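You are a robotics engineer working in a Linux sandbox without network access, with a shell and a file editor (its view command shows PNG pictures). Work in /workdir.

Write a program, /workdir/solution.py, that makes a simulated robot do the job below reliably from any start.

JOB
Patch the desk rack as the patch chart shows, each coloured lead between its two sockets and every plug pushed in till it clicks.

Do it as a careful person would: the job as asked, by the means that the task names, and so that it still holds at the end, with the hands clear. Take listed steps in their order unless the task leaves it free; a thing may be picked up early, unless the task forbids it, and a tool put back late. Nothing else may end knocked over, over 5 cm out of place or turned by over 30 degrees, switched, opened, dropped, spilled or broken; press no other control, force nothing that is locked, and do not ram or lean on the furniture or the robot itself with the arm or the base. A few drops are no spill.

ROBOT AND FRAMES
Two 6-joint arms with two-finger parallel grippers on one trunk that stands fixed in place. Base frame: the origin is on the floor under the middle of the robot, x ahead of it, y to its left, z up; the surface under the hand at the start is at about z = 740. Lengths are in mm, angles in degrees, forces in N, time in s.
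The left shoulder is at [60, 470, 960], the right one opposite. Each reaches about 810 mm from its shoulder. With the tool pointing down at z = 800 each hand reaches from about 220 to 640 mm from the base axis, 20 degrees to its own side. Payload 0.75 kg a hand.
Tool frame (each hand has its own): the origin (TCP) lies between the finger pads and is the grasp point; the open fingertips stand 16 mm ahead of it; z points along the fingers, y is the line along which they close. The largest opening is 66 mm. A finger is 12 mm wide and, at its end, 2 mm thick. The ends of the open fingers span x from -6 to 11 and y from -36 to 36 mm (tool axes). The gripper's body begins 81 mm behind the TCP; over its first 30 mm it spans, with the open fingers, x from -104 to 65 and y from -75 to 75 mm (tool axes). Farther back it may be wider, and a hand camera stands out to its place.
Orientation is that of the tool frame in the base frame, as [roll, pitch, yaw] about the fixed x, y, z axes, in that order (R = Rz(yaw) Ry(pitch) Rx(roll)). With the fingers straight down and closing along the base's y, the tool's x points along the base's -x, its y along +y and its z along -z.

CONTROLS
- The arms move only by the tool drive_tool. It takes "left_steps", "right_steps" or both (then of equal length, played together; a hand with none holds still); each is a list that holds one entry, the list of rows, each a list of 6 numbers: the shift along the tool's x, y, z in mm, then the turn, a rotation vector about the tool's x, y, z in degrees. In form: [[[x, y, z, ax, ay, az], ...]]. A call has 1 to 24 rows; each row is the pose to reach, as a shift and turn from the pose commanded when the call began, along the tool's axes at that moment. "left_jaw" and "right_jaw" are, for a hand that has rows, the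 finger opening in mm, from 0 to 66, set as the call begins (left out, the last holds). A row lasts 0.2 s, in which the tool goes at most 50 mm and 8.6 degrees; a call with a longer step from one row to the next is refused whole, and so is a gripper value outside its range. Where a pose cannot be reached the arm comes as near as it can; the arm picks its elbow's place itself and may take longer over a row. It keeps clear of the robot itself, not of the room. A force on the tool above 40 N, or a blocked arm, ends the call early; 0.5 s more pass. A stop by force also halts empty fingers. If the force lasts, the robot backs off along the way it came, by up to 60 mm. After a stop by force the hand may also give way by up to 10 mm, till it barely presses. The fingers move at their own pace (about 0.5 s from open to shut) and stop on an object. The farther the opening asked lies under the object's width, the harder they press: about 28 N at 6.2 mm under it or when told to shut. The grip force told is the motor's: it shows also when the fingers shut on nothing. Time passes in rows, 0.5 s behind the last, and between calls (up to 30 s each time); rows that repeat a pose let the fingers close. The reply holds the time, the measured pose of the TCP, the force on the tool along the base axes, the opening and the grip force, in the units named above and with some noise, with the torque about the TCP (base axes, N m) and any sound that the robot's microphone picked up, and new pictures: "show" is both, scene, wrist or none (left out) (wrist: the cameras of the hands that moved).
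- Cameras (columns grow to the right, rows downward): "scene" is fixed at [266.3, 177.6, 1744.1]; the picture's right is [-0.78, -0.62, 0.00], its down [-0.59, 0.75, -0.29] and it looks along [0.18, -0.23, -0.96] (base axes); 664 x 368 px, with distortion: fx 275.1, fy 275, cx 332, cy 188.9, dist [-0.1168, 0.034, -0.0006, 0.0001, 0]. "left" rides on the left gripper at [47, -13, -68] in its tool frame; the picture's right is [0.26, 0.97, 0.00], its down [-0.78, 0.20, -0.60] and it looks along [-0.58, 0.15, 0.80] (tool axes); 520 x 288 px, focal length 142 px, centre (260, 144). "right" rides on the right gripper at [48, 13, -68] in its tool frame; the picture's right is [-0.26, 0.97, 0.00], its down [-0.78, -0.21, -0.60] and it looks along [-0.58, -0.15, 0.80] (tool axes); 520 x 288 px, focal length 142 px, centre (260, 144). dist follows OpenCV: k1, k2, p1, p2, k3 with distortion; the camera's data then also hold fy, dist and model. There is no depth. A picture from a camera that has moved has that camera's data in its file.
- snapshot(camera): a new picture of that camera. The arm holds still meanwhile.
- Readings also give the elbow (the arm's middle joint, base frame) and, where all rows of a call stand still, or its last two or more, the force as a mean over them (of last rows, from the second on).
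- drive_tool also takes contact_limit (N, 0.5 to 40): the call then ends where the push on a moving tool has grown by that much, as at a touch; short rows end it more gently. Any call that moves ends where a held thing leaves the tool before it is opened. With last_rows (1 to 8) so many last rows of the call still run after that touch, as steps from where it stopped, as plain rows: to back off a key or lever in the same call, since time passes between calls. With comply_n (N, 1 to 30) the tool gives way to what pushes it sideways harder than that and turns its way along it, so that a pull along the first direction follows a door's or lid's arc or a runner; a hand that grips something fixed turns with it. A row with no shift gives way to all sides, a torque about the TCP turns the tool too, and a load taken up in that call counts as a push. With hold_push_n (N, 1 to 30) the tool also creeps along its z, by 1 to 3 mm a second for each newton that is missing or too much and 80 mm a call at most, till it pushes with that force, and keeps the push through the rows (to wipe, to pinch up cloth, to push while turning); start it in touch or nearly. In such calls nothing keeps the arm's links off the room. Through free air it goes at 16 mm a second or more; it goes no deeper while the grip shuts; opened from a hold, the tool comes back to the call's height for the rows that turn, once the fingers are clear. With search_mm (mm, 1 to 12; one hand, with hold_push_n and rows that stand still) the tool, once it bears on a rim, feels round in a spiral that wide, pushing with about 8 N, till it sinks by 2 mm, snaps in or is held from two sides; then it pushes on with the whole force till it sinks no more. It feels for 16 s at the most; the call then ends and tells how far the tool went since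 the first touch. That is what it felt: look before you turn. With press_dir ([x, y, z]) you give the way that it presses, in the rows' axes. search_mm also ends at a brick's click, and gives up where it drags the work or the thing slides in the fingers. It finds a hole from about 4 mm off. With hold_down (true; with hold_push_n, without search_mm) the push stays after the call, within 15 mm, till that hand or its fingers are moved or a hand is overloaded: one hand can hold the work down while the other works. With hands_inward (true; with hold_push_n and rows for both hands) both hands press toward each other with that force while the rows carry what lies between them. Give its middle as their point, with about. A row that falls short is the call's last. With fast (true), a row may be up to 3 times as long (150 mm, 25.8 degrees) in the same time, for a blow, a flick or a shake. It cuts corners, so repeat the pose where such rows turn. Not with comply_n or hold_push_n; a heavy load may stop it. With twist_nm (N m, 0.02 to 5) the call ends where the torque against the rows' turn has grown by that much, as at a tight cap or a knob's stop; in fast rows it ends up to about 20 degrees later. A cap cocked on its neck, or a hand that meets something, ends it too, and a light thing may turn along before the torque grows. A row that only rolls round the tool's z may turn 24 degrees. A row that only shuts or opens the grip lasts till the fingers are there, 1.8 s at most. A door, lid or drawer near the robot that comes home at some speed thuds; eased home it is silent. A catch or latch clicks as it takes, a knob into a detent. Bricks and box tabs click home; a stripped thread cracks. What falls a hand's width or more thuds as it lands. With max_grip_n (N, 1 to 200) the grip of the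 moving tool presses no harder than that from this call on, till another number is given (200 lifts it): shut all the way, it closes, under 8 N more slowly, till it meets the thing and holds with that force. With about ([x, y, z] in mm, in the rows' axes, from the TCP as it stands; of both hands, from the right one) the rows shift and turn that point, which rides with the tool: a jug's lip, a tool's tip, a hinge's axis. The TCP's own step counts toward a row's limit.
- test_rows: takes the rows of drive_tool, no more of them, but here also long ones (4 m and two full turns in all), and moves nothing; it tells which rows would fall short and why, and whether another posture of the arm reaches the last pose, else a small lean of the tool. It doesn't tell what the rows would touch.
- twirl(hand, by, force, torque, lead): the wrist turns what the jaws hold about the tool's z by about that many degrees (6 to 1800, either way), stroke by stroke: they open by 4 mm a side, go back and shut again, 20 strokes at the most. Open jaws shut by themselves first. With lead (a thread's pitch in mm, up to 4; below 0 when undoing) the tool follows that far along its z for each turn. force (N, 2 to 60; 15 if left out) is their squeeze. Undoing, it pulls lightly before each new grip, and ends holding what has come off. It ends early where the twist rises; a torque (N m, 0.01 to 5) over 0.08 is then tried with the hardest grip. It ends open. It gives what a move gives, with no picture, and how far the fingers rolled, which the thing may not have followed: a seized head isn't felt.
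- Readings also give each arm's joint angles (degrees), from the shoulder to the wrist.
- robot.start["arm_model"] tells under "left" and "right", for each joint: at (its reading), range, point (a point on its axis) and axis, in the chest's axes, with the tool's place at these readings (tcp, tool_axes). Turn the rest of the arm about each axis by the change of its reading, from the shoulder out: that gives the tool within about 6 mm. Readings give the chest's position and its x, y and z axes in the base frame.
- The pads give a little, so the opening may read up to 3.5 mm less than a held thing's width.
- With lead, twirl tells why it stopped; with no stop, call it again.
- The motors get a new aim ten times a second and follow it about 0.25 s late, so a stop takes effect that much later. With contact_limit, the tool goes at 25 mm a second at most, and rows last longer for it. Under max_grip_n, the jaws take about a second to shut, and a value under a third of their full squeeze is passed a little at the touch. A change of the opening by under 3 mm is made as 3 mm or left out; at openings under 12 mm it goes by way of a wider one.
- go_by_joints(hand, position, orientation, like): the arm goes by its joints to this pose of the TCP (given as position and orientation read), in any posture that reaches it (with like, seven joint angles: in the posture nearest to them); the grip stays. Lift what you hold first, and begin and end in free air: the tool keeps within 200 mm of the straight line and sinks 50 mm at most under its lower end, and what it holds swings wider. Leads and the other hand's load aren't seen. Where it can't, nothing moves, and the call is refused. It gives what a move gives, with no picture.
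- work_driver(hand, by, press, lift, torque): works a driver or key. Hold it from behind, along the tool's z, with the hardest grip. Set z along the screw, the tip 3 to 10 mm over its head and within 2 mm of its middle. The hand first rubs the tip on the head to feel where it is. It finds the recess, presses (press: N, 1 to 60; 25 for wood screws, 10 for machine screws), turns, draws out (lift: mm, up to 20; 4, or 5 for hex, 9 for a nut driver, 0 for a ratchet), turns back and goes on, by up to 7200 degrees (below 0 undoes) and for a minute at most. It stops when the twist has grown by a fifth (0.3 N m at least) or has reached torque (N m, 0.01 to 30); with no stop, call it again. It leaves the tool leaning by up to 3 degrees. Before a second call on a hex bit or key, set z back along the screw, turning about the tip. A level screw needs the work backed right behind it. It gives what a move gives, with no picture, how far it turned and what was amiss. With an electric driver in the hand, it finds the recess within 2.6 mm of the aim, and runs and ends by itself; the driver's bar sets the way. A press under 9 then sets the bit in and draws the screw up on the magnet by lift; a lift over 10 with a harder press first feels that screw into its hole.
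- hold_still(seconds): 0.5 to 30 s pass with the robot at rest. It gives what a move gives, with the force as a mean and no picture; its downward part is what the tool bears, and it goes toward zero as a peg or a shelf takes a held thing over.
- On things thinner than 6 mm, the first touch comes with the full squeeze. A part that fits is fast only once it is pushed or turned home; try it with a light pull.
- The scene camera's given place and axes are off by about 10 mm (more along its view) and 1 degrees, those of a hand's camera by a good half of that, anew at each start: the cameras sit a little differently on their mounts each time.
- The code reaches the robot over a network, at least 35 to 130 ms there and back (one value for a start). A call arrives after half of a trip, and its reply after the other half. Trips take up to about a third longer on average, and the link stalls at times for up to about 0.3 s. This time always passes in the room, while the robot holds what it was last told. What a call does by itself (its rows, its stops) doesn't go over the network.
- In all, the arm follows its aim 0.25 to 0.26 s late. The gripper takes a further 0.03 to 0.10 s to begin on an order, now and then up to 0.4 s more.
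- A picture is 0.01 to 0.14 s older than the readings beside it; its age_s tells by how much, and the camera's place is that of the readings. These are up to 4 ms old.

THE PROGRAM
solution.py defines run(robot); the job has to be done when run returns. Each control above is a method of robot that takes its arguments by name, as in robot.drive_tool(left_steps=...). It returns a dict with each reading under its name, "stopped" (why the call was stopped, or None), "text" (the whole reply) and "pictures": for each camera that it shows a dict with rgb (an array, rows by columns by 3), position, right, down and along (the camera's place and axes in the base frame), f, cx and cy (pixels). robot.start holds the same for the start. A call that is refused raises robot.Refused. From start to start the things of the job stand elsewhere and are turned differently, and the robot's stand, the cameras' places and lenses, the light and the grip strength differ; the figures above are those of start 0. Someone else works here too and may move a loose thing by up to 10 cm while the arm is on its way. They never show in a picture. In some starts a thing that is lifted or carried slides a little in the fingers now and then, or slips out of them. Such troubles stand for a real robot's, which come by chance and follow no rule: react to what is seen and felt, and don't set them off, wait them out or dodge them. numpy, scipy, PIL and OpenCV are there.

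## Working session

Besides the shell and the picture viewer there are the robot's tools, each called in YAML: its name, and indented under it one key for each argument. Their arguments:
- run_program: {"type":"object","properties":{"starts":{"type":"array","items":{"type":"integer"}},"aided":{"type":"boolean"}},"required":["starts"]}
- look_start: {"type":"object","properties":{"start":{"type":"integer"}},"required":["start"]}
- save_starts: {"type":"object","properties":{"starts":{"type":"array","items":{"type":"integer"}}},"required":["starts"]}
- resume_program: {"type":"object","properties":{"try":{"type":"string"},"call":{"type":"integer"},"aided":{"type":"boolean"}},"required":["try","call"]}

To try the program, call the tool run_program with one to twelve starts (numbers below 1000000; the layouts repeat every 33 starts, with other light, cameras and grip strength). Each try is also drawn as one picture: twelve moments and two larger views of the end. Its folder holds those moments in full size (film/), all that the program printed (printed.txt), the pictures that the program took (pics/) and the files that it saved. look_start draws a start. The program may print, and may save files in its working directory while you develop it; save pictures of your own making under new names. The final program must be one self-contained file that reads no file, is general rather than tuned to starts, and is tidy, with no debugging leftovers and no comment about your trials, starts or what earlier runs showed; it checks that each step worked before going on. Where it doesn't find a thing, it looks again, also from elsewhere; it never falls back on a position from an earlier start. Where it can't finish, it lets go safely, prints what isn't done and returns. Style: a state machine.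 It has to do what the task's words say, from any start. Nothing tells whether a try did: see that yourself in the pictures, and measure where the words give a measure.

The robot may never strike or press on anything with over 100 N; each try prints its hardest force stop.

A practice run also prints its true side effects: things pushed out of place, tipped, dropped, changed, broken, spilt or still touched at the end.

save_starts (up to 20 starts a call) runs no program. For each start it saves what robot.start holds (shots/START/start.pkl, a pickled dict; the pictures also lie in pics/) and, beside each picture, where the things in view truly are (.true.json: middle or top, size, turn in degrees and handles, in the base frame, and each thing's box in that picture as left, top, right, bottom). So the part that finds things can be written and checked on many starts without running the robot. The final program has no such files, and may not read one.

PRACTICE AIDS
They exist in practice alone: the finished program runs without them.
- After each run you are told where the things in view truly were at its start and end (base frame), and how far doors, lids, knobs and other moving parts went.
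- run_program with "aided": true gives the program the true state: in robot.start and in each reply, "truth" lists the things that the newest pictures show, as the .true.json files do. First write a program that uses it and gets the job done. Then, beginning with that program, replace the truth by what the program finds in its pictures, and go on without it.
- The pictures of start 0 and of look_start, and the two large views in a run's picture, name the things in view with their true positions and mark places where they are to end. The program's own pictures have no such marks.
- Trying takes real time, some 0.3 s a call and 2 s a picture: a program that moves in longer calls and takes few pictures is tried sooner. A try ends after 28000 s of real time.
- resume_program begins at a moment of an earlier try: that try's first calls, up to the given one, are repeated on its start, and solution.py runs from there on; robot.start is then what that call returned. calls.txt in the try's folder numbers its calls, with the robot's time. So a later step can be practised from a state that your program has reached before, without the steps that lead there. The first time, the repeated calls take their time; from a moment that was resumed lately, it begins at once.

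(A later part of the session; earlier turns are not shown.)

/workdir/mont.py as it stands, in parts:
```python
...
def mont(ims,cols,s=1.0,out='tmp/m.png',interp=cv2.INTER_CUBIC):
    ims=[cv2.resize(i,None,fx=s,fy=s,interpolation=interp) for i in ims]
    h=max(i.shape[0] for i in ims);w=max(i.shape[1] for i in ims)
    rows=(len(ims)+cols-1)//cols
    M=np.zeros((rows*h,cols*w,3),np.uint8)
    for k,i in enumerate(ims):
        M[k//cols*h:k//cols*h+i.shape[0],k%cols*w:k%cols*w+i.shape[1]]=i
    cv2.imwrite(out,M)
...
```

```bash
cd /workdir; cat src/d_fingers.py src/e_plug.py
```

```text
# ---------------------------------------------------------------- the fingers, as the hand's camera sees them

def finger_edges(width):
    """Points on the outline of the two fingertips in the tool frame, with the outline's direction there."""
    points, along, group = [], [], []
    for side in (-1, 1):
        y = side * width / 2
        for k, (corner, way, stops) in enumerate((
                ((8.5, y, 16), (-1, 0, 0), np.linspace(2, 8, 8)),
                ((-1.2, y, 16), (-0.349, side * 0.093, -1), np.linspace(3, 36, 16)),
                ((8.5, y + side * 1.86, 16), (0.214, side * 0.406, -1), np.linspace(2, 20, 16)))):
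            points += [np.array(corner) + t * np.array(way) for t in stops]
            along += [unit(np.array(way, float))] * len(stops)
            group += [3 * (side > 0) + k] * len(stops)
    return np.array(points), np.array(along), np.array(group)


def finger_outline(picture, mount, width):
    """Pixels of the fingertips' outline, the normals that point off the fingers, and the edge each is on."""
    points, along, group = finger_edges(width)
    uv = picture.project(mount, points)
    normal = unit(picture.project(mount, points + along) - uv)[:, ::-1] * [1, -1]
    return uv, normal * np.array([1, 1, -1, -1, -1, 1])[group, None], group


def fit_mount(picture, mount, width):
    """The camera's true pose in the tool frame from a picture of the open fingers, and the share that fits."""
    points = finger_edges(width)[0]
    light = np.log(cv2.GaussianBlur(picture.rgb, (0, 0), 1.0).max(-1) + 10.0)
    light = np.clip(light, np.log(70.0), np.log(130.0))
    spread = np.array([6, 6, 6, 0.6, 0.6, 0.6])
    normal = finger_outline(picture, mount, width)[1]

    def score(steps):
        uv = swarm_pixels(picture, mount, steps, points)
        return sum(sample(light, uv + k * normal) - sample(light, uv - k * normal) for k in (1.5, 4)).mean(1)

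    step = best_of_swarm(score, spread, 12)[0]
    for reach in (3, 2, 1.5):
        uv, normal, group = finger_outline(picture, mount.moved(step), width)
        offset, strength = find_edges(picture, uv, normal, reach, group < 0, group, 0.5)
        found, error = uv + offset[:, None] * normal, edge_spread(strength)
        step, _, residual = robust_fit(
            lambda s: ((picture.project(mount.moved(s), points) - found) * normal).sum(1) / error, step, 1.5, spread)
    return mount.moved(step), float(np.mean(np.abs(residual * error) < 0.7))


# ---------------------------------------------------------------- plugs
# A plug's frame: origin at its tip, x the way it points. Its parts are given by their distance behind the tip.

PLUG = dict(ring1=8.2, ring2=13.0, front=25.0, band0=52.3, band1=62.5, end=82.0, pin=3.17, r0=6.25, r1=6.7, r2=6.6, rf=5.8)
PLUG_HEIGHT = 7.0
FLANK, PIN, RING, SHOULDER, BAND = range(5)
BODY, BY_BAND, ON_BAND, BESIDE, NOSE = range(5)


def plug_edges(m=PLUG):
    """Edge points of a plug: distance behind the tip, radius, angle from the side facing the camera, kind, group."""
    rows = []

    def add(behind, radius, angle, kind):
        group = rows[-1][-1] + 1 if rows else 0
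        rows.extend([*row, kind, group] for row in zip(*np.broadcast_arrays(behind, radius, angle)))

    for angle in (-90, 90):
        for behind in (np.linspace(28, 38, 7), np.linspace(40, 50, 6), np.linspace(65, 73, 5)):
            add(behind, np.interp(behind, [28, 57, 73], [m["r0"], m["r1"], m["r2"]]), angle, FLANK)
        add(np.linspace(15.5, 22, 5), m["pin"], angle, PIN)
    for name in ("ring1", "ring2"):
        add(m[name], m["pin"], np.linspace(-40, 40, 5), RING)
    add(m["front"], m["rf"], np.linspace(-50, 50, 9), SHOULDER)
    for name in ("band0", "band1"):
        add(m[name], m["r1"], np.linspace(-55, 55, 11), BAND)
    rows = np.array(rows)
    return rows[:, 0], rows[:, 1], np.radians(rows[:, 2]), rows[:, 3].astype(int), rows[:, 4].astype(int)


PLUG_EDGES = plug_edges()


def plug_points(tip, axis, eye, behind, radius, angle):
    """Points on the surface of plugs (tips and axes may be batches), as seen from an eye."""
    tip, axis = tip[..., None, :], axis[..., None, :]
    toward = eye - tip
    toward = toward - axis * (toward * axis).sum(-1, keepdims=True)
    distance = np.linalg.norm(toward, axis=-1)
    toward = unit(toward)
    limit = np.arccos(np.minimum(radius / distance, 0.9))
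    angle = np.clip(angle, -limit, limit)[..., None]
    across = np.cross(axis, toward)
    return tip - behind[:, None] * axis + radius[:, None] * (np.cos(angle) * toward + np.sin(angle) * across)


def plug_pixels(picture, camera, plug, behind, radius, angle):
    return picture.project(camera, plug_points(plug.p, plug.R[:, 0], camera.p, behind, radius, angle))


def telling_colour(colour):
    """The direction in colour that tells a plug from the desk, lit or in shadow."""
    if colour == "white":
        return np.array([0.1, 0.5, 0.85])
    paint = np.array(PAINTS[colour][0], float)
    return paint - unit(WOOD) * (paint @ unit(WOOD))


def measure_plug_edges(picture, camera, plug, colour, reach, edges=None):
    """Edge points of a plug found near where its pose expects them."""
    behind, radius, angle, kind, group = edges or PLUG_EDGES
    uv = plug_pixels(picture, camera, plug, behind, radius, angle)
    side = np.isin(kind, (FLANK, PIN))
    tangent = plug_pixels(picture, camera, plug, behind + side, radius, angle + 0.05 * ~side) - uv
    normal = unit(tangent)[:, ::-1] * [1, -1]
    scale = np.linalg.norm(plug_pixels(picture, camera, plug, behind + 1, radius, angle) - uv, axis=1)
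    use = picture.free(uv, reach + 2) & (scale > np.array([0.3, 0.9, 0.9, 0.3, 0.35])[kind])
    use &= (kind != SHOULDER) | (plug.inv()(camera.p)[0] < -15)
    index = np.flatnonzero(use)
    if len(index) < 8:
        return index[:0], uv[:0], normal[:0], scale[:0]
    uv, normal, kind = uv[index], normal[index], kind[index]
    inner = plug_pixels(picture, camera, plug, behind + ~side, radius, angle * ~side)[index] - uv
    inward = np.sign((inner * normal).sum(1))
    known = np.outer(inward * np.isin(kind, (FLANK, SHOULDER)), telling_colour(colour))
    offset, strength = find_edges(picture, uv, normal, reach, kind == RING, group[index], 0.6, known)
    good = strength > 5
    spread = edge_spread(strength) * np.array([1.3, 2.5, 1.0, 1.3, 0.8])[kind]
    return index[good], (uv + offset[:, None] * normal)[good], normal[good], spread[good]


def plug_moved(plug, step):
    """The plug moved in its own axes about the middle of its barrel."""
    middle = Pose([-45.0, 0, 0])
    return plug @ middle.moved(step) @ middle.inv()


def fit_plug_edges(picture, camera, prior, colour, spread, start=None):
    """Refine a plug's pose on its edges. Returns it, the covariance of its step and the edges that agree."""
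    step = np.zeros(6) if start is None else start
    cover, agreeing = np.diag(np.square(spread)), 0
    for reach in (3, 2, 1.5):
        index, found, normal, error = measure_plug_edges(picture, camera, plug_moved(prior, step), colour, reach)
        if len(index) < 12:
            return plug_moved(prior, step), cover, 0
        parts = [part[index] for part in PLUG_EDGES[:3]]
        step, cover, residual = robust_fit(
            lambda s: ((plug_pixels(picture, camera, plug_moved(prior, s), *parts) - found) * normal).sum(1) / error,
            step, 1.5, spread)
        agreeing = int((np.abs(residual * error) < 0.7).sum())
    return plug_moved(prior, step), cover, agreeing


def plug_patches():
    """Points on and round a plug: distance behind the tip, radius, angle, weight of its paint there, and part."""
    rows = []
    for behind in (27, 31, 36, 41, 46, 50, 65, 69, 73, 78):
        part = BY_BAND if 45 < behind < 70 else BODY
        rows += [(behind, 6.3 - 1.5 * (behind > 75), angle, 1.0, part) for angle in (-45, 0, 45)]
        rows += [(behind, radius, angle, -0.45, BESIDE) for radius in (8.5, 11.5) for angle in (-90, 90)]
    rows += [(behind, 6.7, angle, -0.4, ON_BAND) for behind in (55.5, 57.5, 59.5) for angle in (-35, 0, 35)]
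    rows += [(behind, 6.0, angle, -0.5, BESIDE) for behind in (10, 16, 22, 86) for angle in (-90, 90)]
    rows += [(behind, 2.0, angle, -0.3, NOSE) for behind in (6, 11, 16, 21) for angle in (-90, 90)]
    rows += [(behind, 2.0, 0, 0.7, BODY) for behind in (85, 89, 93)]
    rows = np.array(rows)
    return rows[:, 0], rows[:, 1], np.radians(rows[:, 2]), rows[:, 3], rows[:, 4]


PLUG_PATCHES = plug_patches()


def plug_likeness(picture, camera, colour, tips, axes):
    """How much the picture shows a plug of this colour at each of a batch of poses; 1 is a perfect match."""
    behind, radius, angle, weight, part = PLUG_PATCHES
    uv = picture.project(camera, plug_points(tips, axes, camera.p, behind, radius, angle))
    seen = picture.free(uv, 0)
    paint = sample(picture.paints[PAINT[colour]], uv)
    light = sample(picture.rgb, uv) @ unit(np.array(PAINTS[colour][0], np.float32))

    def mean(values, which):
        return (values * seen)[:, part == which].sum(1) / np.maximum(seen[:, part == which].sum(1), 1)

    full = np.maximum(weight, 0)
    shape = (paint * weight * seen).sum(1) / np.maximum(seen @ full, 0.6 * full.sum())
    band = np.clip(1 - mean(light, ON_BAND) / (mean(light, BY_BAND) + 1), 0, 1)
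    band = np.where(seen[:, part == ON_BAND].sum(1) > 2, 0.25 + 0.75 * np.tanh(band / 0.4), 0.75)
    return shape * band * (1 - (0.25 if colour == "white" else 0.5) * mean(paint, NOSE))


def match_plug(picture, camera, prior, colour, spread):
    """The step from a prior pose at which the picture looks most like a plug, and the likeness there."""
    def score(steps):
        axes = Rotation.from_rotvec(np.radians(steps[:, 3:])).apply(X)
        tips = prior(steps[:, :3] + 45 * (axes - X))
        return plug_likeness(picture, camera, colour, tips, axes @ prior.R.T) - 0.003 * ((steps / spread) ** 2).sum(1)

    return best_of_swarm(score, spread, 7, 150)


def find_plugs(picture, camera, colour, least=0.25):
    """The plugs of one colour that lie on the desk in a picture: likeness and pose, the best first."""
    grid = np.stack(np.meshgrid(np.arange(-380, -8, 2.5), np.arange(-620, 620, 2.5), [PLUG_HEIGHT]), -1)[:, :, 0]
    uv = picture.project(camera, grid)
    paint = sample(picture.paints[PAINT[colour]], uv) * picture.free(uv, 0)
    body = cv2.blur(paint.astype(np.float32), (4, 4)) - cv2.blur(paint.astype(np.float32), (17, 17))
    peaks = np.flatnonzero((body > 0.25) & (body > cv2.dilate(body, np.ones((3, 3))) - 0.12))
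    spots = grid.reshape(-1, 3)[peaks[np.argsort(-body.ravel()[peaks])[:250]]]
    if not len(spots):
        return []
    yaws = np.arange(0, 360, 10.0)
    spot, yaw, behind = (a.ravel() for a in np.meshgrid(np.arange(len(spots)), np.arange(len(yaws)), [34, 42, 70]))
    axes = np.array([heading(a) for a in yaws])[yaw]
    tips = spots[spot] + behind[:, None] * axes
    values = np.concatenate([plug_likeness(picture, camera, colour, tips[k:k + 4000], axes[k:k + 4000])
                             for k in range(0, len(tips), 4000)])
    found, bands = [], tips - 52 * axes
    while len(found) < 4 and values.max() > 0.7 * least:
        best = values.argmax()
        prior = Pose(tips[best], rot(yaws[yaw[best]] * Z))
        step, value = match_plug(picture, camera, prior, colour, np.array([3, 2, 0.5, 0.1, 0.5, 5]))
        found.append((value, plug_moved(prior, step)))
        local = found[-1][1].inv()(bands) + 52 * X
        values[(np.abs(local[:, 0]) < 32) & (np.abs(local[:, 1]) < 10)] = 0
    return sorted((entry for entry in found if entry[0] > least), key=lambda entry: -entry[0])
```

```bash
cd /workdir; cat src/g_kinematics.py src/h_errors.py src/i_arm.py devlog.py exp4.py dev.py
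```

```text
# ---------------------------------------------------------------- the arms' kinematics

JOINTS = [0, 1, 3, 4, 5, 6]
FLANGE = np.array([[0.0, 0, 1], [0, 1, 0], [-1, 0, 0]])


def tool_axes(yaw=0.0, lean=30.0, roll=0.0):
    """Fingers down and leaning forward along the heading, the camera on top, rolled about the heading."""
    return rot(yaw * Z) @ rot(roll * X) @ rot(-lean * Y) @ np.diag([1.0, -1, -1])


class Kinematics:
    """A shoulder that turns and nods, an elbow and a three-axis wrist; the right arm mirrors the left."""

    def __init__(self, start, hand):
        model = start["arm_model"][hand]
        chest = Pose(start["chest position"], np.array(start["chest axes"]).T)
        shoulder, elbow, wrist, tcp = chest([model["point"][1], model["point"][3], model["point"][5], model["tcp"]])
        self.side = 1.0 if hand == "left" else -1.0
        self.mirror = np.diag([1.0, self.side, 1.0])
        self.shoulder = shoulder
        self.upper, self.fore, self.palm = np.linalg.norm([elbow - shoulder, wrist - elbow, tcp - wrist], axis=1)
        self.crook = np.degrees(np.arccos((elbow - shoulder)[2] / self.upper)) - model["at"][1]
        self.low, self.high = np.array(model["range"])[JOINTS].T

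    def chain(self, q):
        """The tool's pose, and each joint's axis and a point on it."""
        turn = rot(-q[0] * Z)
        elbow = self.upper * turn @ rot((q[1] + self.crook) * Y) @ Z
        fore = turn @ rot((q[1] + q[2] - 90) * Y)
        wrist = elbow + self.fore * fore[:, 0]
        twist = fore @ rot(-q[3] * X)
        palm = twist @ rot(q[4] * Y)
        tool = self.mirror @ palm @ rot(-q[5] * X) @ FLANGE @ self.mirror
        axes = self.side * np.array([-Z, turn[:, 1], turn[:, 1], -fore[:, 0], twist[:, 1], -palm[:, 0]]) @ self.mirror
        points = np.array([0 * Z, 0 * Z, elbow, wrist, wrist, wrist]) @ self.mirror + self.shoulder
        return Pose(points[-1] + self.palm * tool[:, 2], tool), axes, points

    def pose(self, q):
        return self.chain(q)[0]

    def jacobian(self, q, point=None):
        """Shift (mm) of a point on the tool and turn (degrees) for each degree of each joint."""
        pose, axes, points = self.chain(q)
        lever = (pose.p if point is None else point) - points
        return np.vstack([np.radians(np.cross(axes, lever)).T, axes.T])

    def solve(self, pose, bent=1):
        """Joint angles for a pose with the wrist bent to the given side, or None if it is out of reach."""
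        wrist = self.mirror @ (pose.p - self.palm * pose.R[:, 2] - self.shoulder)
        span = np.linalg.norm(wrist)
        if span >= self.upper + self.fore:
            return None
        at_shoulder = np.degrees(np.arccos((self.upper ** 2 + span ** 2 - self.fore ** 2) / (2 * self.upper * span)))
        bend = np.degrees(np.arccos((span ** 2 - self.upper ** 2 - self.fore ** 2) / (2 * self.upper * self.fore)))
        q = np.array([np.degrees(np.arctan2(-wrist[1], wrist[0])),
                      np.degrees(np.arccos(wrist[2] / span)) - at_shoulder - self.crook, bend + self.crook, 0, 0, 0])
        fore = rot(-q[0] * Z) @ rot((q[1] + q[2] - 90) * Y)
        rest = fore.T @ self.mirror @ pose.R @ self.mirror @ FLANGE.T
        q[3] = -np.degrees(np.arctan2(bent * rest[1, 0], -bent * rest[2, 0]))
        q[4] = bent * np.degrees(np.arccos(np.clip(rest[0, 0], -1, 1)))
        last = (rot(-q[3] * X) @ rot(q[4] * Y)).T @ rest
        q[5] = -np.degrees(np.arctan2(last[2, 1], last[1, 1]))
        return q

    def follow(self, pose, q):
        """Joint angles near q for a pose; close to the straight wrist, it gives up a little orientation."""
        start, q = np.array(q, float), np.array(q, float)
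        weight = np.array([1, 1, 1, 2, 2, 2.0])
        for _ in range(12):
            jacobian = self.jacobian(q) * weight[:, None]
            error = pose.minus(self.pose(q)) * weight
            step = np.linalg.solve(jacobian.T @ jacobian + 2e-3 * np.eye(6), jacobian.T @ error + 2e-3 * (start - q))
            q = np.clip(q + step * min(1.0, 20.0 / (np.abs(step).max() + 1e-9)), self.low + 3, self.high - 3)
            if np.abs(step).max() < 0.005:
                break
        return q

    def place(self, point, q):
        """Joint angles that bring the TCP to a point with the wrist's angles as in q."""
        q = np.array(q, float)
        for _ in range(12):
            jacobian = self.jacobian(q)[:3, :3]
            step = np.linalg.solve(jacobian.T @ jacobian + 0.05 * np.eye(3), jacobian.T @ (point - self.pose(q).p))
            q[:3] += step * min(1.0, 15.0 / (np.abs(step).max() + 1e-9))
            q[2] = max(q[2], self.crook + 8)
            if np.abs(step).max() < 0.005:
                break
        return q



class Errors:
    """What lies between an arm's readings and where its tool is in the desk frame: a Kalman filter.

    Its state holds the shoulder's misplacement, each joint's offset, sag and passing error, and the
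    hand's misplacement on the wrist."""

    BASE, OFFSET, SAG, PASSING, HAND = slice(0, 6), slice(6, 12), slice(12, 18), slice(18, 24), slice(24, 30)
    PASSING_SPREAD = np.array([0.2, 0.3, 0.3, 0.3, 0.3, 0.3])

    def __init__(self, kinematics, origin, spread):
        self.kinematics = kinematics
        self.origin = np.array(origin, float)
        self.state = np.zeros(30)
        self.cover = np.diag(np.r_[[spread] * 3, 0.4, 0.4, 0.4, 1, 1, 1, 1.5, 1.5, 1.5, 0.1, 0.5, 0.5, 0.5, 0.5, 0.5,
                                   self.PASSING_SPREAD, 1, 1, 1, 0.5, 0.5, 0.5] ** 2)
        self.last = None

    def joints(self, q, state):
        pose, axes, points = self.kinematics.chain(q)
        mass = pose([10, 0, -110])
        lever = np.cross(axes, mass - points)[:, 2] / np.array([1, 400, 300, 100, 100, 100])
        return q + state[self.OFFSET] + state[self.SAG] * lever + state[self.PASSING]

    def tool(self, q, state=None):
        """The tool's true pose in the desk frame at these readings."""
        state = self.state if state is None else state
        shoulder = Pose(self.kinematics.shoulder)
        base = shoulder.moved(state[self.BASE]).shifted(-self.origin) @ shoulder.inv()
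        return base @ self.kinematics.pose(self.joints(q, state)) @ Pose(0 * Z).moved(state[self.HAND])

    def arrive(self, q):
        """Let the passing errors fade with the way the joints have come."""
        if self.last is not None:
            keep = np.ones(30)
            keep[self.PASSING] = 0.95 * np.exp(-np.linalg.norm(q - self.last) / 60.0)
            self.state *= keep
            self.cover *= np.outer(keep, keep)
            self.cover[self.PASSING, self.PASSING] += np.diag((1 - keep[self.PASSING] ** 2) * self.PASSING_SPREAD ** 2)
        self.last = np.array(q)

    def expect(self, q, mount):
        """The camera's pose, its covariance, and its slope with respect to the state."""
        camera = self.tool(q) @ mount
        slope = np.stack([(self.tool(q, self.state + 0.01 * e) @ mount).minus(camera) * 100 for e in np.eye(30)], 1)
        return camera, slope @ self.cover @ slope.T + np.diag([0.1, 0.1, 0.1, 0.03, 0.03, 0.03]) ** 2, slope

    def learn(self, expected, seen, after):
        """Take in the camera's pose and covariance as they are after looking at the rack."""
        camera, before, slope = expected
        gain = self.cover @ slope.T @ np.linalg.inv(before)
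        self.state = self.state + gain @ seen.minus(camera)
        self.cover = self.cover - gain @ (before - after) @ gain.T


# ---------------------------------------------------------------- one arm

FRICTION = np.array([0.25, 0.95, 0.5, 0.4, 0.4, 0.4])


class Interrupted(Exception):
    """A move ended before its last row."""


class Arm:
    """Moves in the desk frame. The joints stick, so each command leads its aim by a learnt amount."""

    def __init__(self, robot, hand):
        self.robot, self.hand = robot, hand
        self.kinematics = Kinematics(robot.start, hand)
        self.side = self.kinematics.side
        self.take(robot.start)
        self.command = self.q.copy()
        self.lead = np.array([-FRICTION, FRICTION])
        self.mount = self.errors = self.picture = None
        self.rack_score = 0.0

    def take(self, reply):
        self.reply = reply
        self.reading = Pose(reply[self.hand + "_position"], Rotation.from_euler(
            "xyz", reply[self.hand + "_orientation"], degrees=True).as_matrix())
        self.q = self.kinematics.follow(self.reading, np.array(reply[self.hand + "_joint angles"])[JOINTS])
        self.width = reply[self.hand + "_gripper_width"]
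        self.force = np.array(reply[self.hand + "_ft_force"])

    @property
    def tool(self):
        return self.errors.tool(self.q)

    @property
    def camera(self):
        return self.tool @ self.mount

    def joints_for(self, pose, near=None, bent=None):
        """Readings at which the tool truly is at a pose: close to given ones, or with the wrist bent to a side."""
        q = near if bent is None else self.kinematics.solve(pose.shifted(self.errors.origin), bent)
        for _ in range(3):
            if q is not None:
                read = self.kinematics.pose(q) @ self.errors.tool(q).inv() @ pose
                q = self.kinematics.follow(read, q) if bent is None else self.kinematics.solve(read, bent)
        return q

    def play(self, commands, jaw=None, show=False):
        """Send joint commands as rows, split where a step is too long for one."""
        path = [self.command]
        for q in commands:
            step = self.kinematics.pose(q).minus(self.kinematics.pose(path[-1]))
            parts = int(max(np.linalg.norm(step[:3]) / 44, np.linalg.norm(step[3:]) / 7.6)) + 1
            path += list(np.linspace(path[-1], q, parts + 1)[1:])
        for first in range(1, len(path), 24):
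            part = path[first:first + 24]
            origin = self.kinematics.pose(self.command).inv()
            rows = [(origin @ self.kinematics.pose(q)).minus(Pose(0 * Z)).tolist() for q in part]
            arguments = {self.hand + "_steps": [rows]}
            if jaw is not None:
                arguments[self.hand + "_jaw"] = float(jaw)
            if show and first + 24 >= len(path):
                arguments["show"] = "wrist"
            self.take(self.robot.drive_tool(**arguments))
            self.command = part[-1]
            LOG(self, "play", command=self.command)
            if self.reply["stopped"] or "out of reach" in self.reply["text"]:
                self.command = self.q.copy()
                self.lead = np.array([-FRICTION, FRICTION])
                raise Interrupted(self.reply["stopped"] or "out of reach")

    def glide(self, path, jaw=None, show=False, learn=True):
        """Go along a joint path with the friction made up for, and end with the motors slack."""
        start, at, way, commands = self.q, self.q, np.zeros(6), []
        for q in path:
            moving = np.abs(q - at) > 0.025
            way, at = np.where(moving, np.sign(q - at), way), np.where(moving, q, at)
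            commands.append(q + self.lead.mean(0) + way * np.diff(self.lead, axis=0)[0] / 2)
        self.play(commands + [commands[-1]] * 2 + [path[-1] + self.lead.mean(0)], jaw, show)
        if learn:
            short = np.clip(path[-1] - self.q, -0.4, 0.4)
            stuck = (np.abs(self.q - start) < 0.03) & (np.abs(path[-1] - start) > 0.04)
            short = 0.7 * short + 0.04 * way * stuck
            self.lead += np.array([np.where(way < 0, short, 0.3 * short), np.where(way > 0, short, 0.3 * short)]) * (way != 0)
            half = np.clip(np.diff(self.lead, axis=0)[0] / 2, 0.3 * FRICTION, 2.0 * FRICTION)
            self.lead = self.lead.mean(0) + np.array([-half, half])
        LOG(self, "glide", target=path[-1], way=way, lead=self.lead.copy())

    def route(self, start, end, pace=35.0):
        """A joint path on which the TCP goes straight while the wrist's joints turn evenly."""
        a, b = self.kinematics.pose(start).p, self.kinematics.pose(end).p
        count = int(max(np.linalg.norm(b - a) / pace, np.abs(end - start).max() / 7)) + 1
        return [self.kinematics.place(a + (b - a) * t, start + (end - start) * t)
                for t in np.arange(1, count + 1) / count]

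    def line(self, start, pose, pace=10.0):
        """A joint path on which the tool goes straight to a pose."""
        origin = self.errors.tool(start)
        step = pose.minus(origin)
        count = int(max(np.linalg.norm(step[:3]), 3 * np.linalg.norm(step[3:])) / pace) + 1
        path = [start]
        for t in np.arange(1, count + 1) / count:
            path.append(self.joints_for(origin.moved(t * step), path[-1]))
        return path[1:]

    def settle(self, pose, point, within, tries=4):
        """Nudge the joints until a point of the tool is where the pose has it. Returns how far off it is."""
        for _ in range(tries):
            if np.linalg.norm(self.tool(point) - pose(point)) < within:
                break
            self.glide([self.joints_for(pose, self.q)])
        return np.linalg.norm(self.tool(point) - pose(point))

    def calibrate_mount(self):
        """Find where the camera truly sits from the open fingers in the latest picture."""
        picture = Picture(self.reply["pictures"][self.hand])
        self.mount, share = fit_mount(picture, self.reading.inv() @ picture.pose, self.width)
        return share > 0.75

    def look(self):
        """Take a picture, and learn from the rack in it where the hand truly is."""
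        if self.hand not in self.reply.get("pictures", {}):
            self.play([self.command], show=True)
        self.picture = Picture(self.reply["pictures"][self.hand])
        self.picture.block_fingers(self.mount)
        self.errors.arrive(self.q)
        expected = self.errors.expect(self.q, self.mount)
        seen, after, self.rack_score = track_rack(self.picture, *expected[:2])
        if self.rack_score > 25:
            self.errors.learn(expected, seen, after)
        LOG(self, "look", camera=self.camera, prior=expected[0], cover=expected[1], score=self.rack_score)
        self.reply = dict(self.reply, pictures={})
        return self.picture


import pickle
LOGS=[]
np.set_printoptions(suppress=True,precision=2,linewidth=200)
def LOG(arm,kind,**k):
    rep={a:b for a,b in arm.reply.items() if a not in ('truth',) and (a!='pictures' or kind=='look')}
    LOGS.append(dict(kind=kind,h=arm.hand,q=arm.q.copy(),rep=rep,mount=arm.mount,**k))
def SAVE(): pickle.dump(LOGS,open('log.pkl','wb'))


def grip_pose(lean, roll, behind=39.5, low=0.5):
    """The tool's pose in the frame of a plug that lies on the desk."""
    axes = tool_axes(0, lean, roll)
    lowest = (np.array([[-1.2, y, 16] for y in (-7, 7)]) @ axes.T)[:, 2].min()
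    reach = (low - PLUG_HEIGHT - lowest) / np.cos(np.radians(roll))
    contact = np.array([3.0, 0, (reach + 3.0 * np.sin(np.radians(lean))) / np.cos(np.radians(lean))])
    return Pose(-behind * X - axes @ contact, axes)

def refit(arm, prior, colour, spread, tag):
    spread=np.array(spread,float)
    step,val=match_plug(arm.picture,arm.camera,prior,colour,spread)
    p,cov,n=fit_plug_edges(arm.picture,arm.camera,prior,colour,spread,step)
    LOG(arm,'plug',plug=p,colour=colour,tag=tag)
    it=arm.tool.inv()@p
    print(tag,'rack',round(arm.rack_score),'like',round(val,2),n,'tip',p.p,'ax',np.degrees(p.R[1:,0]),'inhand',it.p,np.degrees([it.R[1,0],np.arctan2(it.R[2,0],it.R[0,0])]),'w',arm.width,'F',arm.force,arm.reply['time'])
    return p

def run(robot):
  try:
    A={h:Arm(robot,h) for h in HANDS}
    sc=Picture(robot.start['pictures']['scene']); org=search_rack(sc,738); cam,_,s=track_rack(sc,sc.pose.shifted(-org),np.diag([12,12,12,1,1,1.])**2)
    org=(sc.pose@cam.inv()).p; org[2]=738; print(org,s)
    for h,a in A.items():
        a.calibrate_mount(); a.errors=Errors(a.kinematics,org,15); a.look()
        a.glide(a.route(a.q,a.kinematics.solve(Pose([330,a.side*400,950],tool_axes(0,20)))),learn=False)
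    for h,jobs in (('left',(('yellow',3),('red',2))),('right',(('green',11),('blue',9)))):
      a=A[h];s=a.side
      for p,lean,roll in (((-130,230,160),55,0),((-110,60,150),50,-10),((-130,170,110),42,0)):
        a.glide(a.route(a.q,a.joints_for(Pose(np.array(p)*[1,s,1],tool_axes(0,lean,s*roll)),bent=1)),jaw=50,show=True); a.look(); print('cal',round(a.rack_score))
      for colour,sock in jobs:
        a.glide(a.route(a.q,a.joints_for(Pose([-190,SOCKET_Y[sock]*.8,150],tool_axes(0,30)),bent=1)),jaw=66,show=True); a.look()
        F=find_plugs(a.picture,a.camera,colour); print(colour,[(round(v,2),p.p) for v,p in F])
        plug=min([p for v,p in F[:2]],key=lambda p:abs(p.p[1]-SOCKET_Y[sock]))
        grip=grip_pose(30,0); flat=lambda p:Pose(p.p,rot(np.degrees(np.arctan2(p.R[1,0],p.R[0,0]))*Z))
        qs=[a.joints_for((flat(plug)@grip).shifted(45*Z),bent=b) for b in (1,-1)]; q=min(qs,key=lambda q:abs(q[3])); print('q',q)
        a.glide(a.route(a.q,q),jaw=30,show=True); a.look(); plug=refit(a,flat(plug),colour,[5,5,2,.1,.7,4],'hover')
        a.glide(a.line(a.q,(flat(plug)@grip).shifted(14*Z)),show=True); a.look(); plug=refit(a,flat(plug),colour,[2,2,1.5,.1,.7,2],'low')
        g=flat(plug)@grip
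        a.glide(a.line(a.q,g,4),show=True,learn=False); print('off',a.tool.minus(g)); a.look(); plug=refit(a,flat(plug),colour,[1,1,1,.1,.7,1],'down')
        a.play([a.command]*5,jaw=0,show=True); a.look(); plug=refit(a,plug,colour,[1.5,2,1,.1,2,2],'shut'); held=a.tool.inv()@plug
        a.glide(a.line(a.q,a.tool.shifted(40*Z)),show=True); a.look(); plug=refit(a,a.tool@held,colour,[1.5,1,1,.1,3,1.5],'lifted'); held=a.tool.inv()@plug
        roll=-s*np.clip((200-s*(SOCKET_Y[sock]+org[1]))/8,0,35)
        def goal(gap): return Pose([-RACK['nut']-gap,SOCKET_Y[sock],RACK['sz']],rot(roll*X))@held.inv()
        a.glide(a.route(a.q,a.joints_for(goal(25),bent=1)),show=True); print('q',a.q); a.look(); plug=refit(a,a.tool@held,colour,[1.5,1,1,.1,3,1.5],'before'); held=a.tool.inv()@plug
        for gap in (10,3):
            a.glide(a.line(a.q,goal(gap),4)); print('err',a.tool(held.p)-goal(gap)(held.p),a.settle(goal(gap),held.p,.4))
            a.look(); plug=refit(a,a.tool@held,colour,[.7,.7,.7,.1,1.5,1],f'gap{gap}'); held=a.tool.inv()@plug
        print(a.settle(goal(3),held.p,.4),a.lead)
        for gap in (-3,-9,-15,-21,-25,-28,-31,-34):
            a.glide(a.line(a.q,goal(gap),2),show=True,learn=False); print([l for l in a.reply['text'].split('\n') if 'sound' in l or 'click' in l or 'hear' in l]); click='click' in a.reply['text']
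            a.look(); plug=refit(a,a.tool@held,colour,[2,.7,.7,.1,1.5,1],f'gap{gap}')
            if click or a.tool(held.p)[0]+RACK['nut']+gap<-11: break
        a.play([a.q+a.lead.mean(0)]*4,jaw=30,show=True); a.look(); plug=refit(a,plug,colour,[2,.7,.7,.1,1.5,1],'open')
        a.glide(a.line(a.q,a.tool.shifted(-45*a.tool.R[:,2])),show=True); a.look(); plug=refit(a,plug,colour,[2,.7,.7,.1,1.5,1],'away')
        a.glide(a.line(a.q,a.tool.shifted([-30,0,50]),30))
      a.glide(a.route(a.q,a.kinematics.solve(Pose([330,a.side*400,950],tool_axes(0,20)))))
  finally: SAVE()
import glob,pickle,time,json,sys
for _f in sorted(glob.glob('/workdir/src/*.py')): exec(compile(open(_f).read(),_f,'exec'))
from mont import mont
np.set_printoptions(suppress=True,precision=2,linewidth=170)
def bgr(pic,s=1):
    return cv2.resize(np.clip(pic.rgb[...,::-1],0,255).astype(np.uint8),None,fx=s,fy=s,interpolation=cv2.INTER_CUBIC)
def dots(im,uv,s,col=(255,0,255),r=1):
    for u in np.asarray(uv).reshape(-1,2):
        if np.abs(u).max()<5000: cv2.circle(im,tuple(np.rint(((u+.5)*s-.5)*16).astype(int)),int(r*16),col,-1,cv2.LINE_AA,4)
def rectify(pic,cam,o,a,b,w,h,img=None):
    i,j=np.meshgrid(np.arange(w),np.arange(h))
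    uv=pic.project(cam,np.array(o,float)+i[...,None]*np.array(a,float)+j[...,None]*np.array(b,float))
    return cv2.remap(pic.rgb if img is None else img,uv.astype(np.float32),None,cv2.INTER_CUBIC),pic.free(uv)
def read_pose(rep,h): return Pose(rep[h+'_position'],Rotation.from_euler('xyz',rep[h+'_orientation'],degrees=True).as_matrix())
COLS=('yellow','red','white','blue','green')
def truth(s):
    T=json.load(open(glob.glob(f'shots/{s}/pics/*scene*.true.json')[0]))['things']
    return [(t['name'].split()[0],Pose(np.array(t['centre'])+41*heading(t['yaw']+90),rot((t['yaw']+90)*Z))) for t in T if t['name'].endswith('plug')]
def yaw_of(p): return np.degrees(np.arctan2(p.R[1,0],p.R[0,0]))
def scatter(x,y,c=None,title='',w=250,h=250):
    im=np.full((h,w,3),255,np.uint8); x=np.array(x);y=np.array(y); x0,x1,y0,y1=x.min(),x.max(),y.min(),y.max()
    f=lambda a,b:(int(10+(a-x0)/(x1-x0+1e-9)*(w-20)),int(h-10-(b-y0)/(y1-y0+1e-9)*(h-45)))
    cv2.line(im,f(0,y0),f(0,y1),(200,200,200));cv2.line(im,f(x0,0),f(x1,0),(200,200,200))
    for k in range(len(x)): cv2.circle(im,f(x[k],y[k]),2,{'r':(0,0,255),'g':(0,160,0),'b':(255,0,0)}[c[k] if c is not None else 'b'],-1)
    cv2.putText(im,title,(2,11),0,.4,0);cv2.putText(im,f'x {x0:.2f}..{x1:.2f} y {y0:.2f}..{y1:.2f}',(2,25),0,.4,0);cv2.rectangle(im,(0,0),(w-1,h-1),0);return im
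```

```bash
cd /workdir; ls runs/008_start10 runs/008_start10/pics | head -100 | tr '\n' ' '; echo; head -c 1500 runs/008_start10/calls.txt; cat mont.py
```

```text
runs/008_start10: calls.txt film film.png log.pkl pics printed.txt solution.py  runs/008_start10/pics: 000_left.json 000_left.png 000_right.json 000_right.png 000_scene.json 000_scene.png 007_left.json 007_left.png 009_left.json 009_left.png 010_left.json 010_left.png 011_left.json 011_left.png 013_left.json 013_left.png 014_left.json 014_left.png 015_left.json 015_left.png 017_left.json 017_left.png 018_left.json 018_left.png 019_left.json 019_left.png 027_left.json 027_left.png 035_left.json 035_left.png 037_left.json 037_left.png 038_left.json 038_left.png 040_left.json 040_left.png 041_left.json 041_left.png 042_left.json 042_left.png 045_left.json 045_left.png 046_left.json 046_left.png 048_left.json 048_left.png 049_left.json 049_left.png 050_left.json 050_left.png 052_left.json 052_left.png 053_left.json 053_left.png 061_left.json 061_left.png 068_left.json 068_left.png 074_left.json 074_left.png 075_left.json 075_left.png 077_left.json 077_left.png 078_left.json 078_left.png 079_left.json 079_left.png 081_left.json 081_left.png 085_right.json 085_right.png 086_right.json 086_right.png 088_right.json 088_right.png 089_right.json 089_right.png 090_right.json 090_right.png 091_right.json 091_right.png 093_right.json 093_right.png 094_right.json 094_right.png 095_right.json 095_right.png 096_right.json 096_right.png 
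1 6.4 s drive_tool
2 8.9 s drive_tool
3 14.8 s drive_tool
4 17.4 s drive_tool
5 21.7 s drive_tool
6 24.5 s drive_tool
7 26.6 s drive_tool
8 28.9 s drive_tool
9 31.8 s drive_tool
10 33.8 s drive_tool
11 35.9 s drive_tool
12 37.9 s drive_tool
13 40.4 s drive_tool
14 42.9 s drive_tool
15 45.1 s drive_tool
16 46.5 s drive_tool
17 48.0 s drive_tool
18 49.4 s drive_tool
19 50.8 s drive_tool
20 51.6 s drive_tool
21 53.4 s drive_tool
22 54.8 s drive_tool
23 56.2 s drive_tool
24 57.7 s drive_tool
25 59.1 s drive_tool
26 59.9 s drive_tool
27 61.6 s drive_tool
28 63.7 s drive_tool
29 65.9 s drive_tool
30 68.4 s drive_tool
31 70.0 s drive_tool
32 72.5 s drive_tool
33 74.2 s drive_tool
34 76.3 s drive_tool
35 79.1 s drive_tool
36 81.0 s drive_tool
37 83.2 s drive_tool
38 85.1 s drive_tool
39 87.7 s drive_tool
40 89.8 s drive_tool
41 92.2 s drive_tool
42 93.7 s drive_tool
43 95.1 s drive_tool
44 96.5 s drive_tool
45 97.9 s drive_tool
46 98.7 s drive_tool
47 100.5 s drive_tool
48 102.1 s drive_tool
49 103.5 s drive_tool
50 105.0 s drive_tool
51 106.4 s drive_tool
52 107.2 s drive_tool
53 108.9 s drive_tool
54 110.3 s drive_tool
55 111.7 s drive_tool
56 113.2 s drive_tool
57 115.0 s drive_tool
58 117.4 s drive_tool
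59 120.0 s drive_tool
60 123.4 s drive_tool
61 125.0 s drive_tool
62 127.4 s drive_tool
63 129.2 s drive_tool
64 131.8 s drive_tool
65 136.0 s drive_tool
66 138.8 s drive_tool
67 140.9 s drive_tool
68 143.2 s drive_tool
69 146.0 s drive_tool
70 148.2 s drive_tool
71 150.4 s drive_import sys,cv2,numpy as np
def mont(ims,cols,s=1.0,out='tmp/m.png',interp=cv2.INTER_CUBIC):
    ims=[cv2.resize(i,None,fx=s,fy=s,interpolation=interp) for i in ims]
    h=max(i.shape[0] for i in ims);w=max(i.shape[1] for i in ims)
    rows=(len(ims)+cols-1)//cols
    M=np.zeros((rows*h,cols*w,3),np.uint8)
    for k,i in enumerate(ims):
        M[k//cols*h:k//cols*h+i.shape[0],k%cols*w:k%cols*w+i.shape[1]]=i
    cv2.imwrite(out,M)
if __name__=='__main__':
    mont([cv2.imread(f) for f in sys.argv[4:]],int(sys.argv[2]),float(sys.argv[3]),sys.argv[1])
```

```bash
cd /workdir; ls runs/008_start10/pics/*.png | xargs -n1 basename | tr '\n' ' '; P=runs/008_start10/pics; python3 mont.py tmp/m.png 3 1.2 $P/018_left.png $P/019_left.png $P/027_left.png $P/035_left.png $P/037_left.png $P/038_left.png $P/040_left.png $P/041_left.png $P/042_left.png
```

```text
000_left.png 000_right.png 000_scene.png 007_left.png 009_left.png 010_left.png 011_left.png 013_left.png 014_left.png 015_left.png 017_left.png 018_left.png 019_left.png 027_left.png 035_left.png 037_left.png 038_left.png 040_left.png 041_left.png 042_left.png 045_left.png 046_left.png 048_left.png 049_left.png 050_left.png 052_left.png 053_left.png 061_left.png 068_left.png 074_left.png 075_left.png 077_left.png 078_left.png 079_left.png 081_left.png 085_right.png 086_right.png 088_right.png 089_right.png 090_right.png 091_right.png 093_right.png 094_right.png 095_right.png 096_right.png 103_right.png 110_right.png 115_right.png 116_right.png 117_right.png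 119_right.png 120_right.png 122_right.png 123_right.png 125_right.png 126_right.png 127_right.png 128_right.png 129_right.png 136_right.png 143_right.png 149_right.png 150_right.png 151_right.png 152_right.png 153_right.png 154_right.png 156_right.png 157_right.png 158_right.png 
```

View /workdir/tmp/m.png

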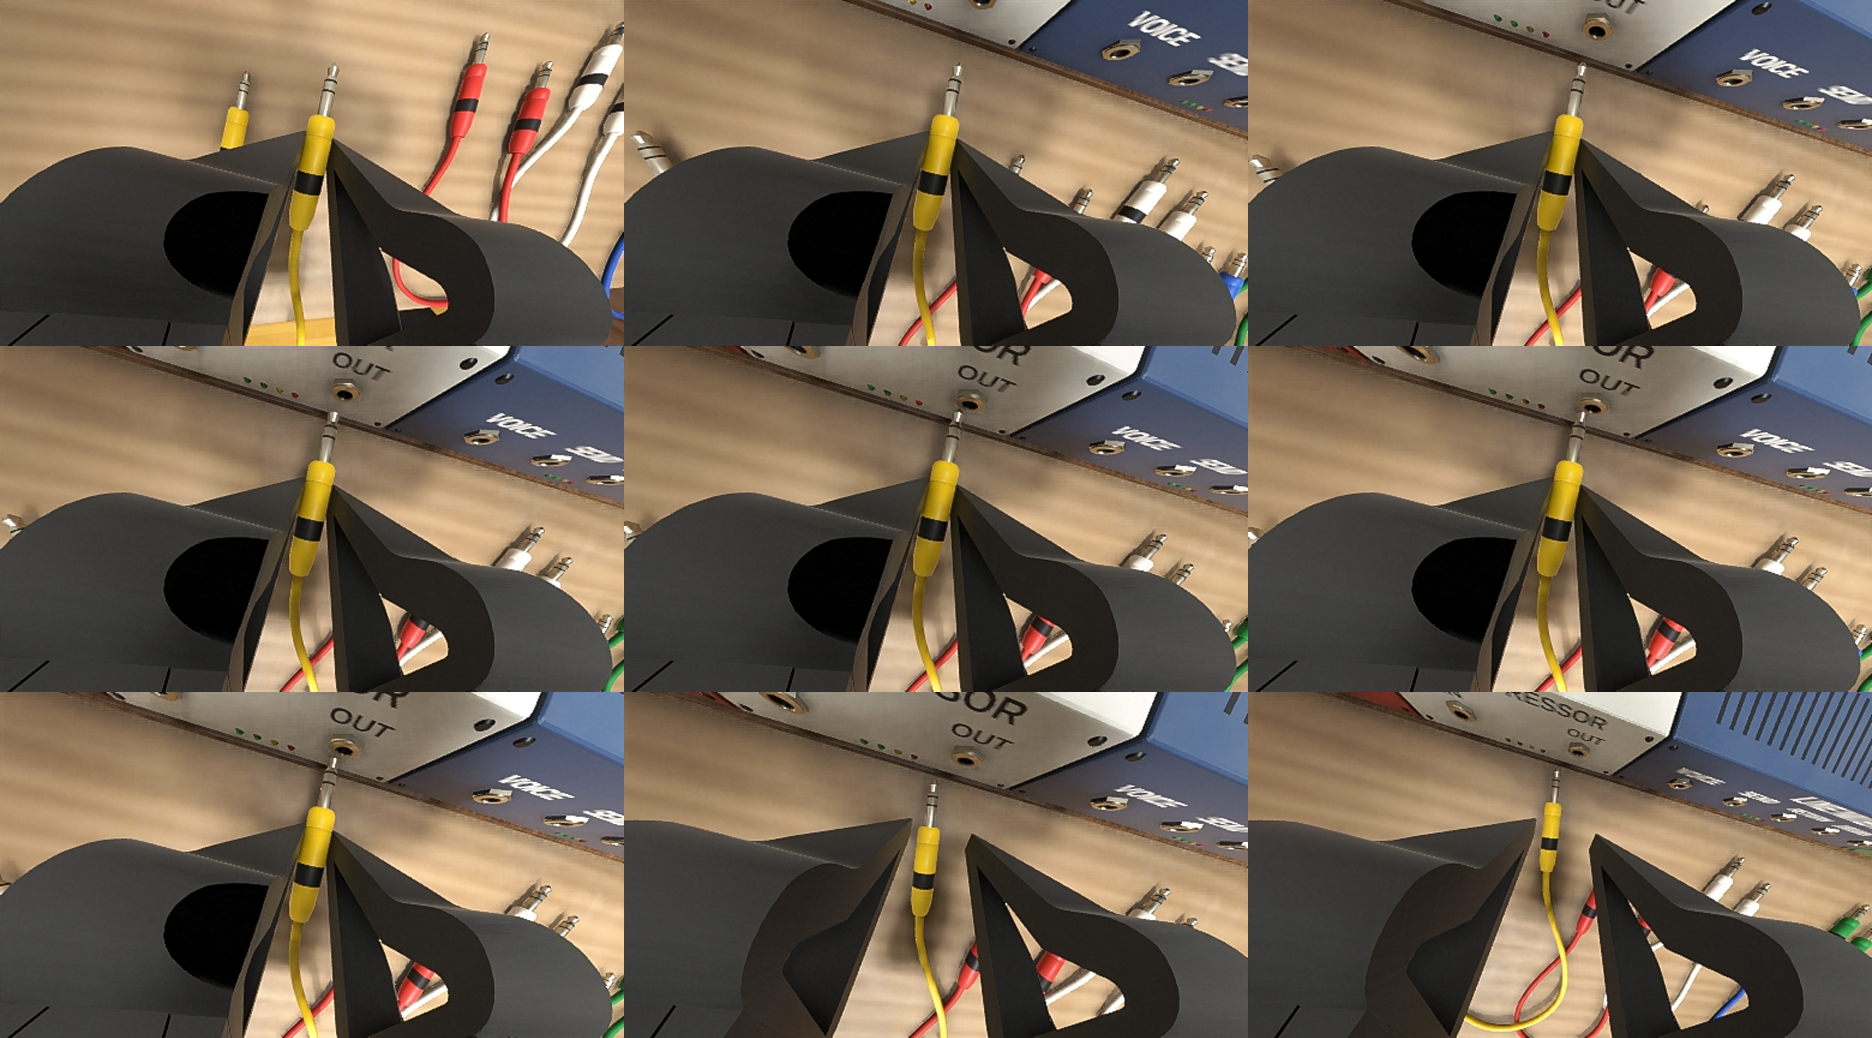

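```bash
cd /workdir; cat > z1.py <<'E'
import cv2,sys
from mont import mont
P='runs/008_start10/pics/'
ims=[]
for n,h in [(27,'left'),(35,'left'),(37,'left'),(38,'left'),(40,'left'),(68,'left'),(74,'left'),(75,'left'),(77,'left'),(78,'left'),(103,'right'),(110,'right'),(115,'right'),(116,'right'),(117,'right'),(143,'right'),(149,'right'),(150,'right'),(152,'right'),(156,'right')]:
    im=cv2.imread(P+f'{n:03d}_{h}.png'); x=280 if h=='left' else 240
    c=cv2.resize(im[15:115,x-36:x+36],None,fx=4.4,fy=4.4,interpolation=cv2.INTER_CUBIC); cv2.putText(c,str(n),(5,430),0,.7,(255,255,255),2); ims.append(c)
mont(ims,5,1)
E
python3 z1.py
```

```text
(no output)
```

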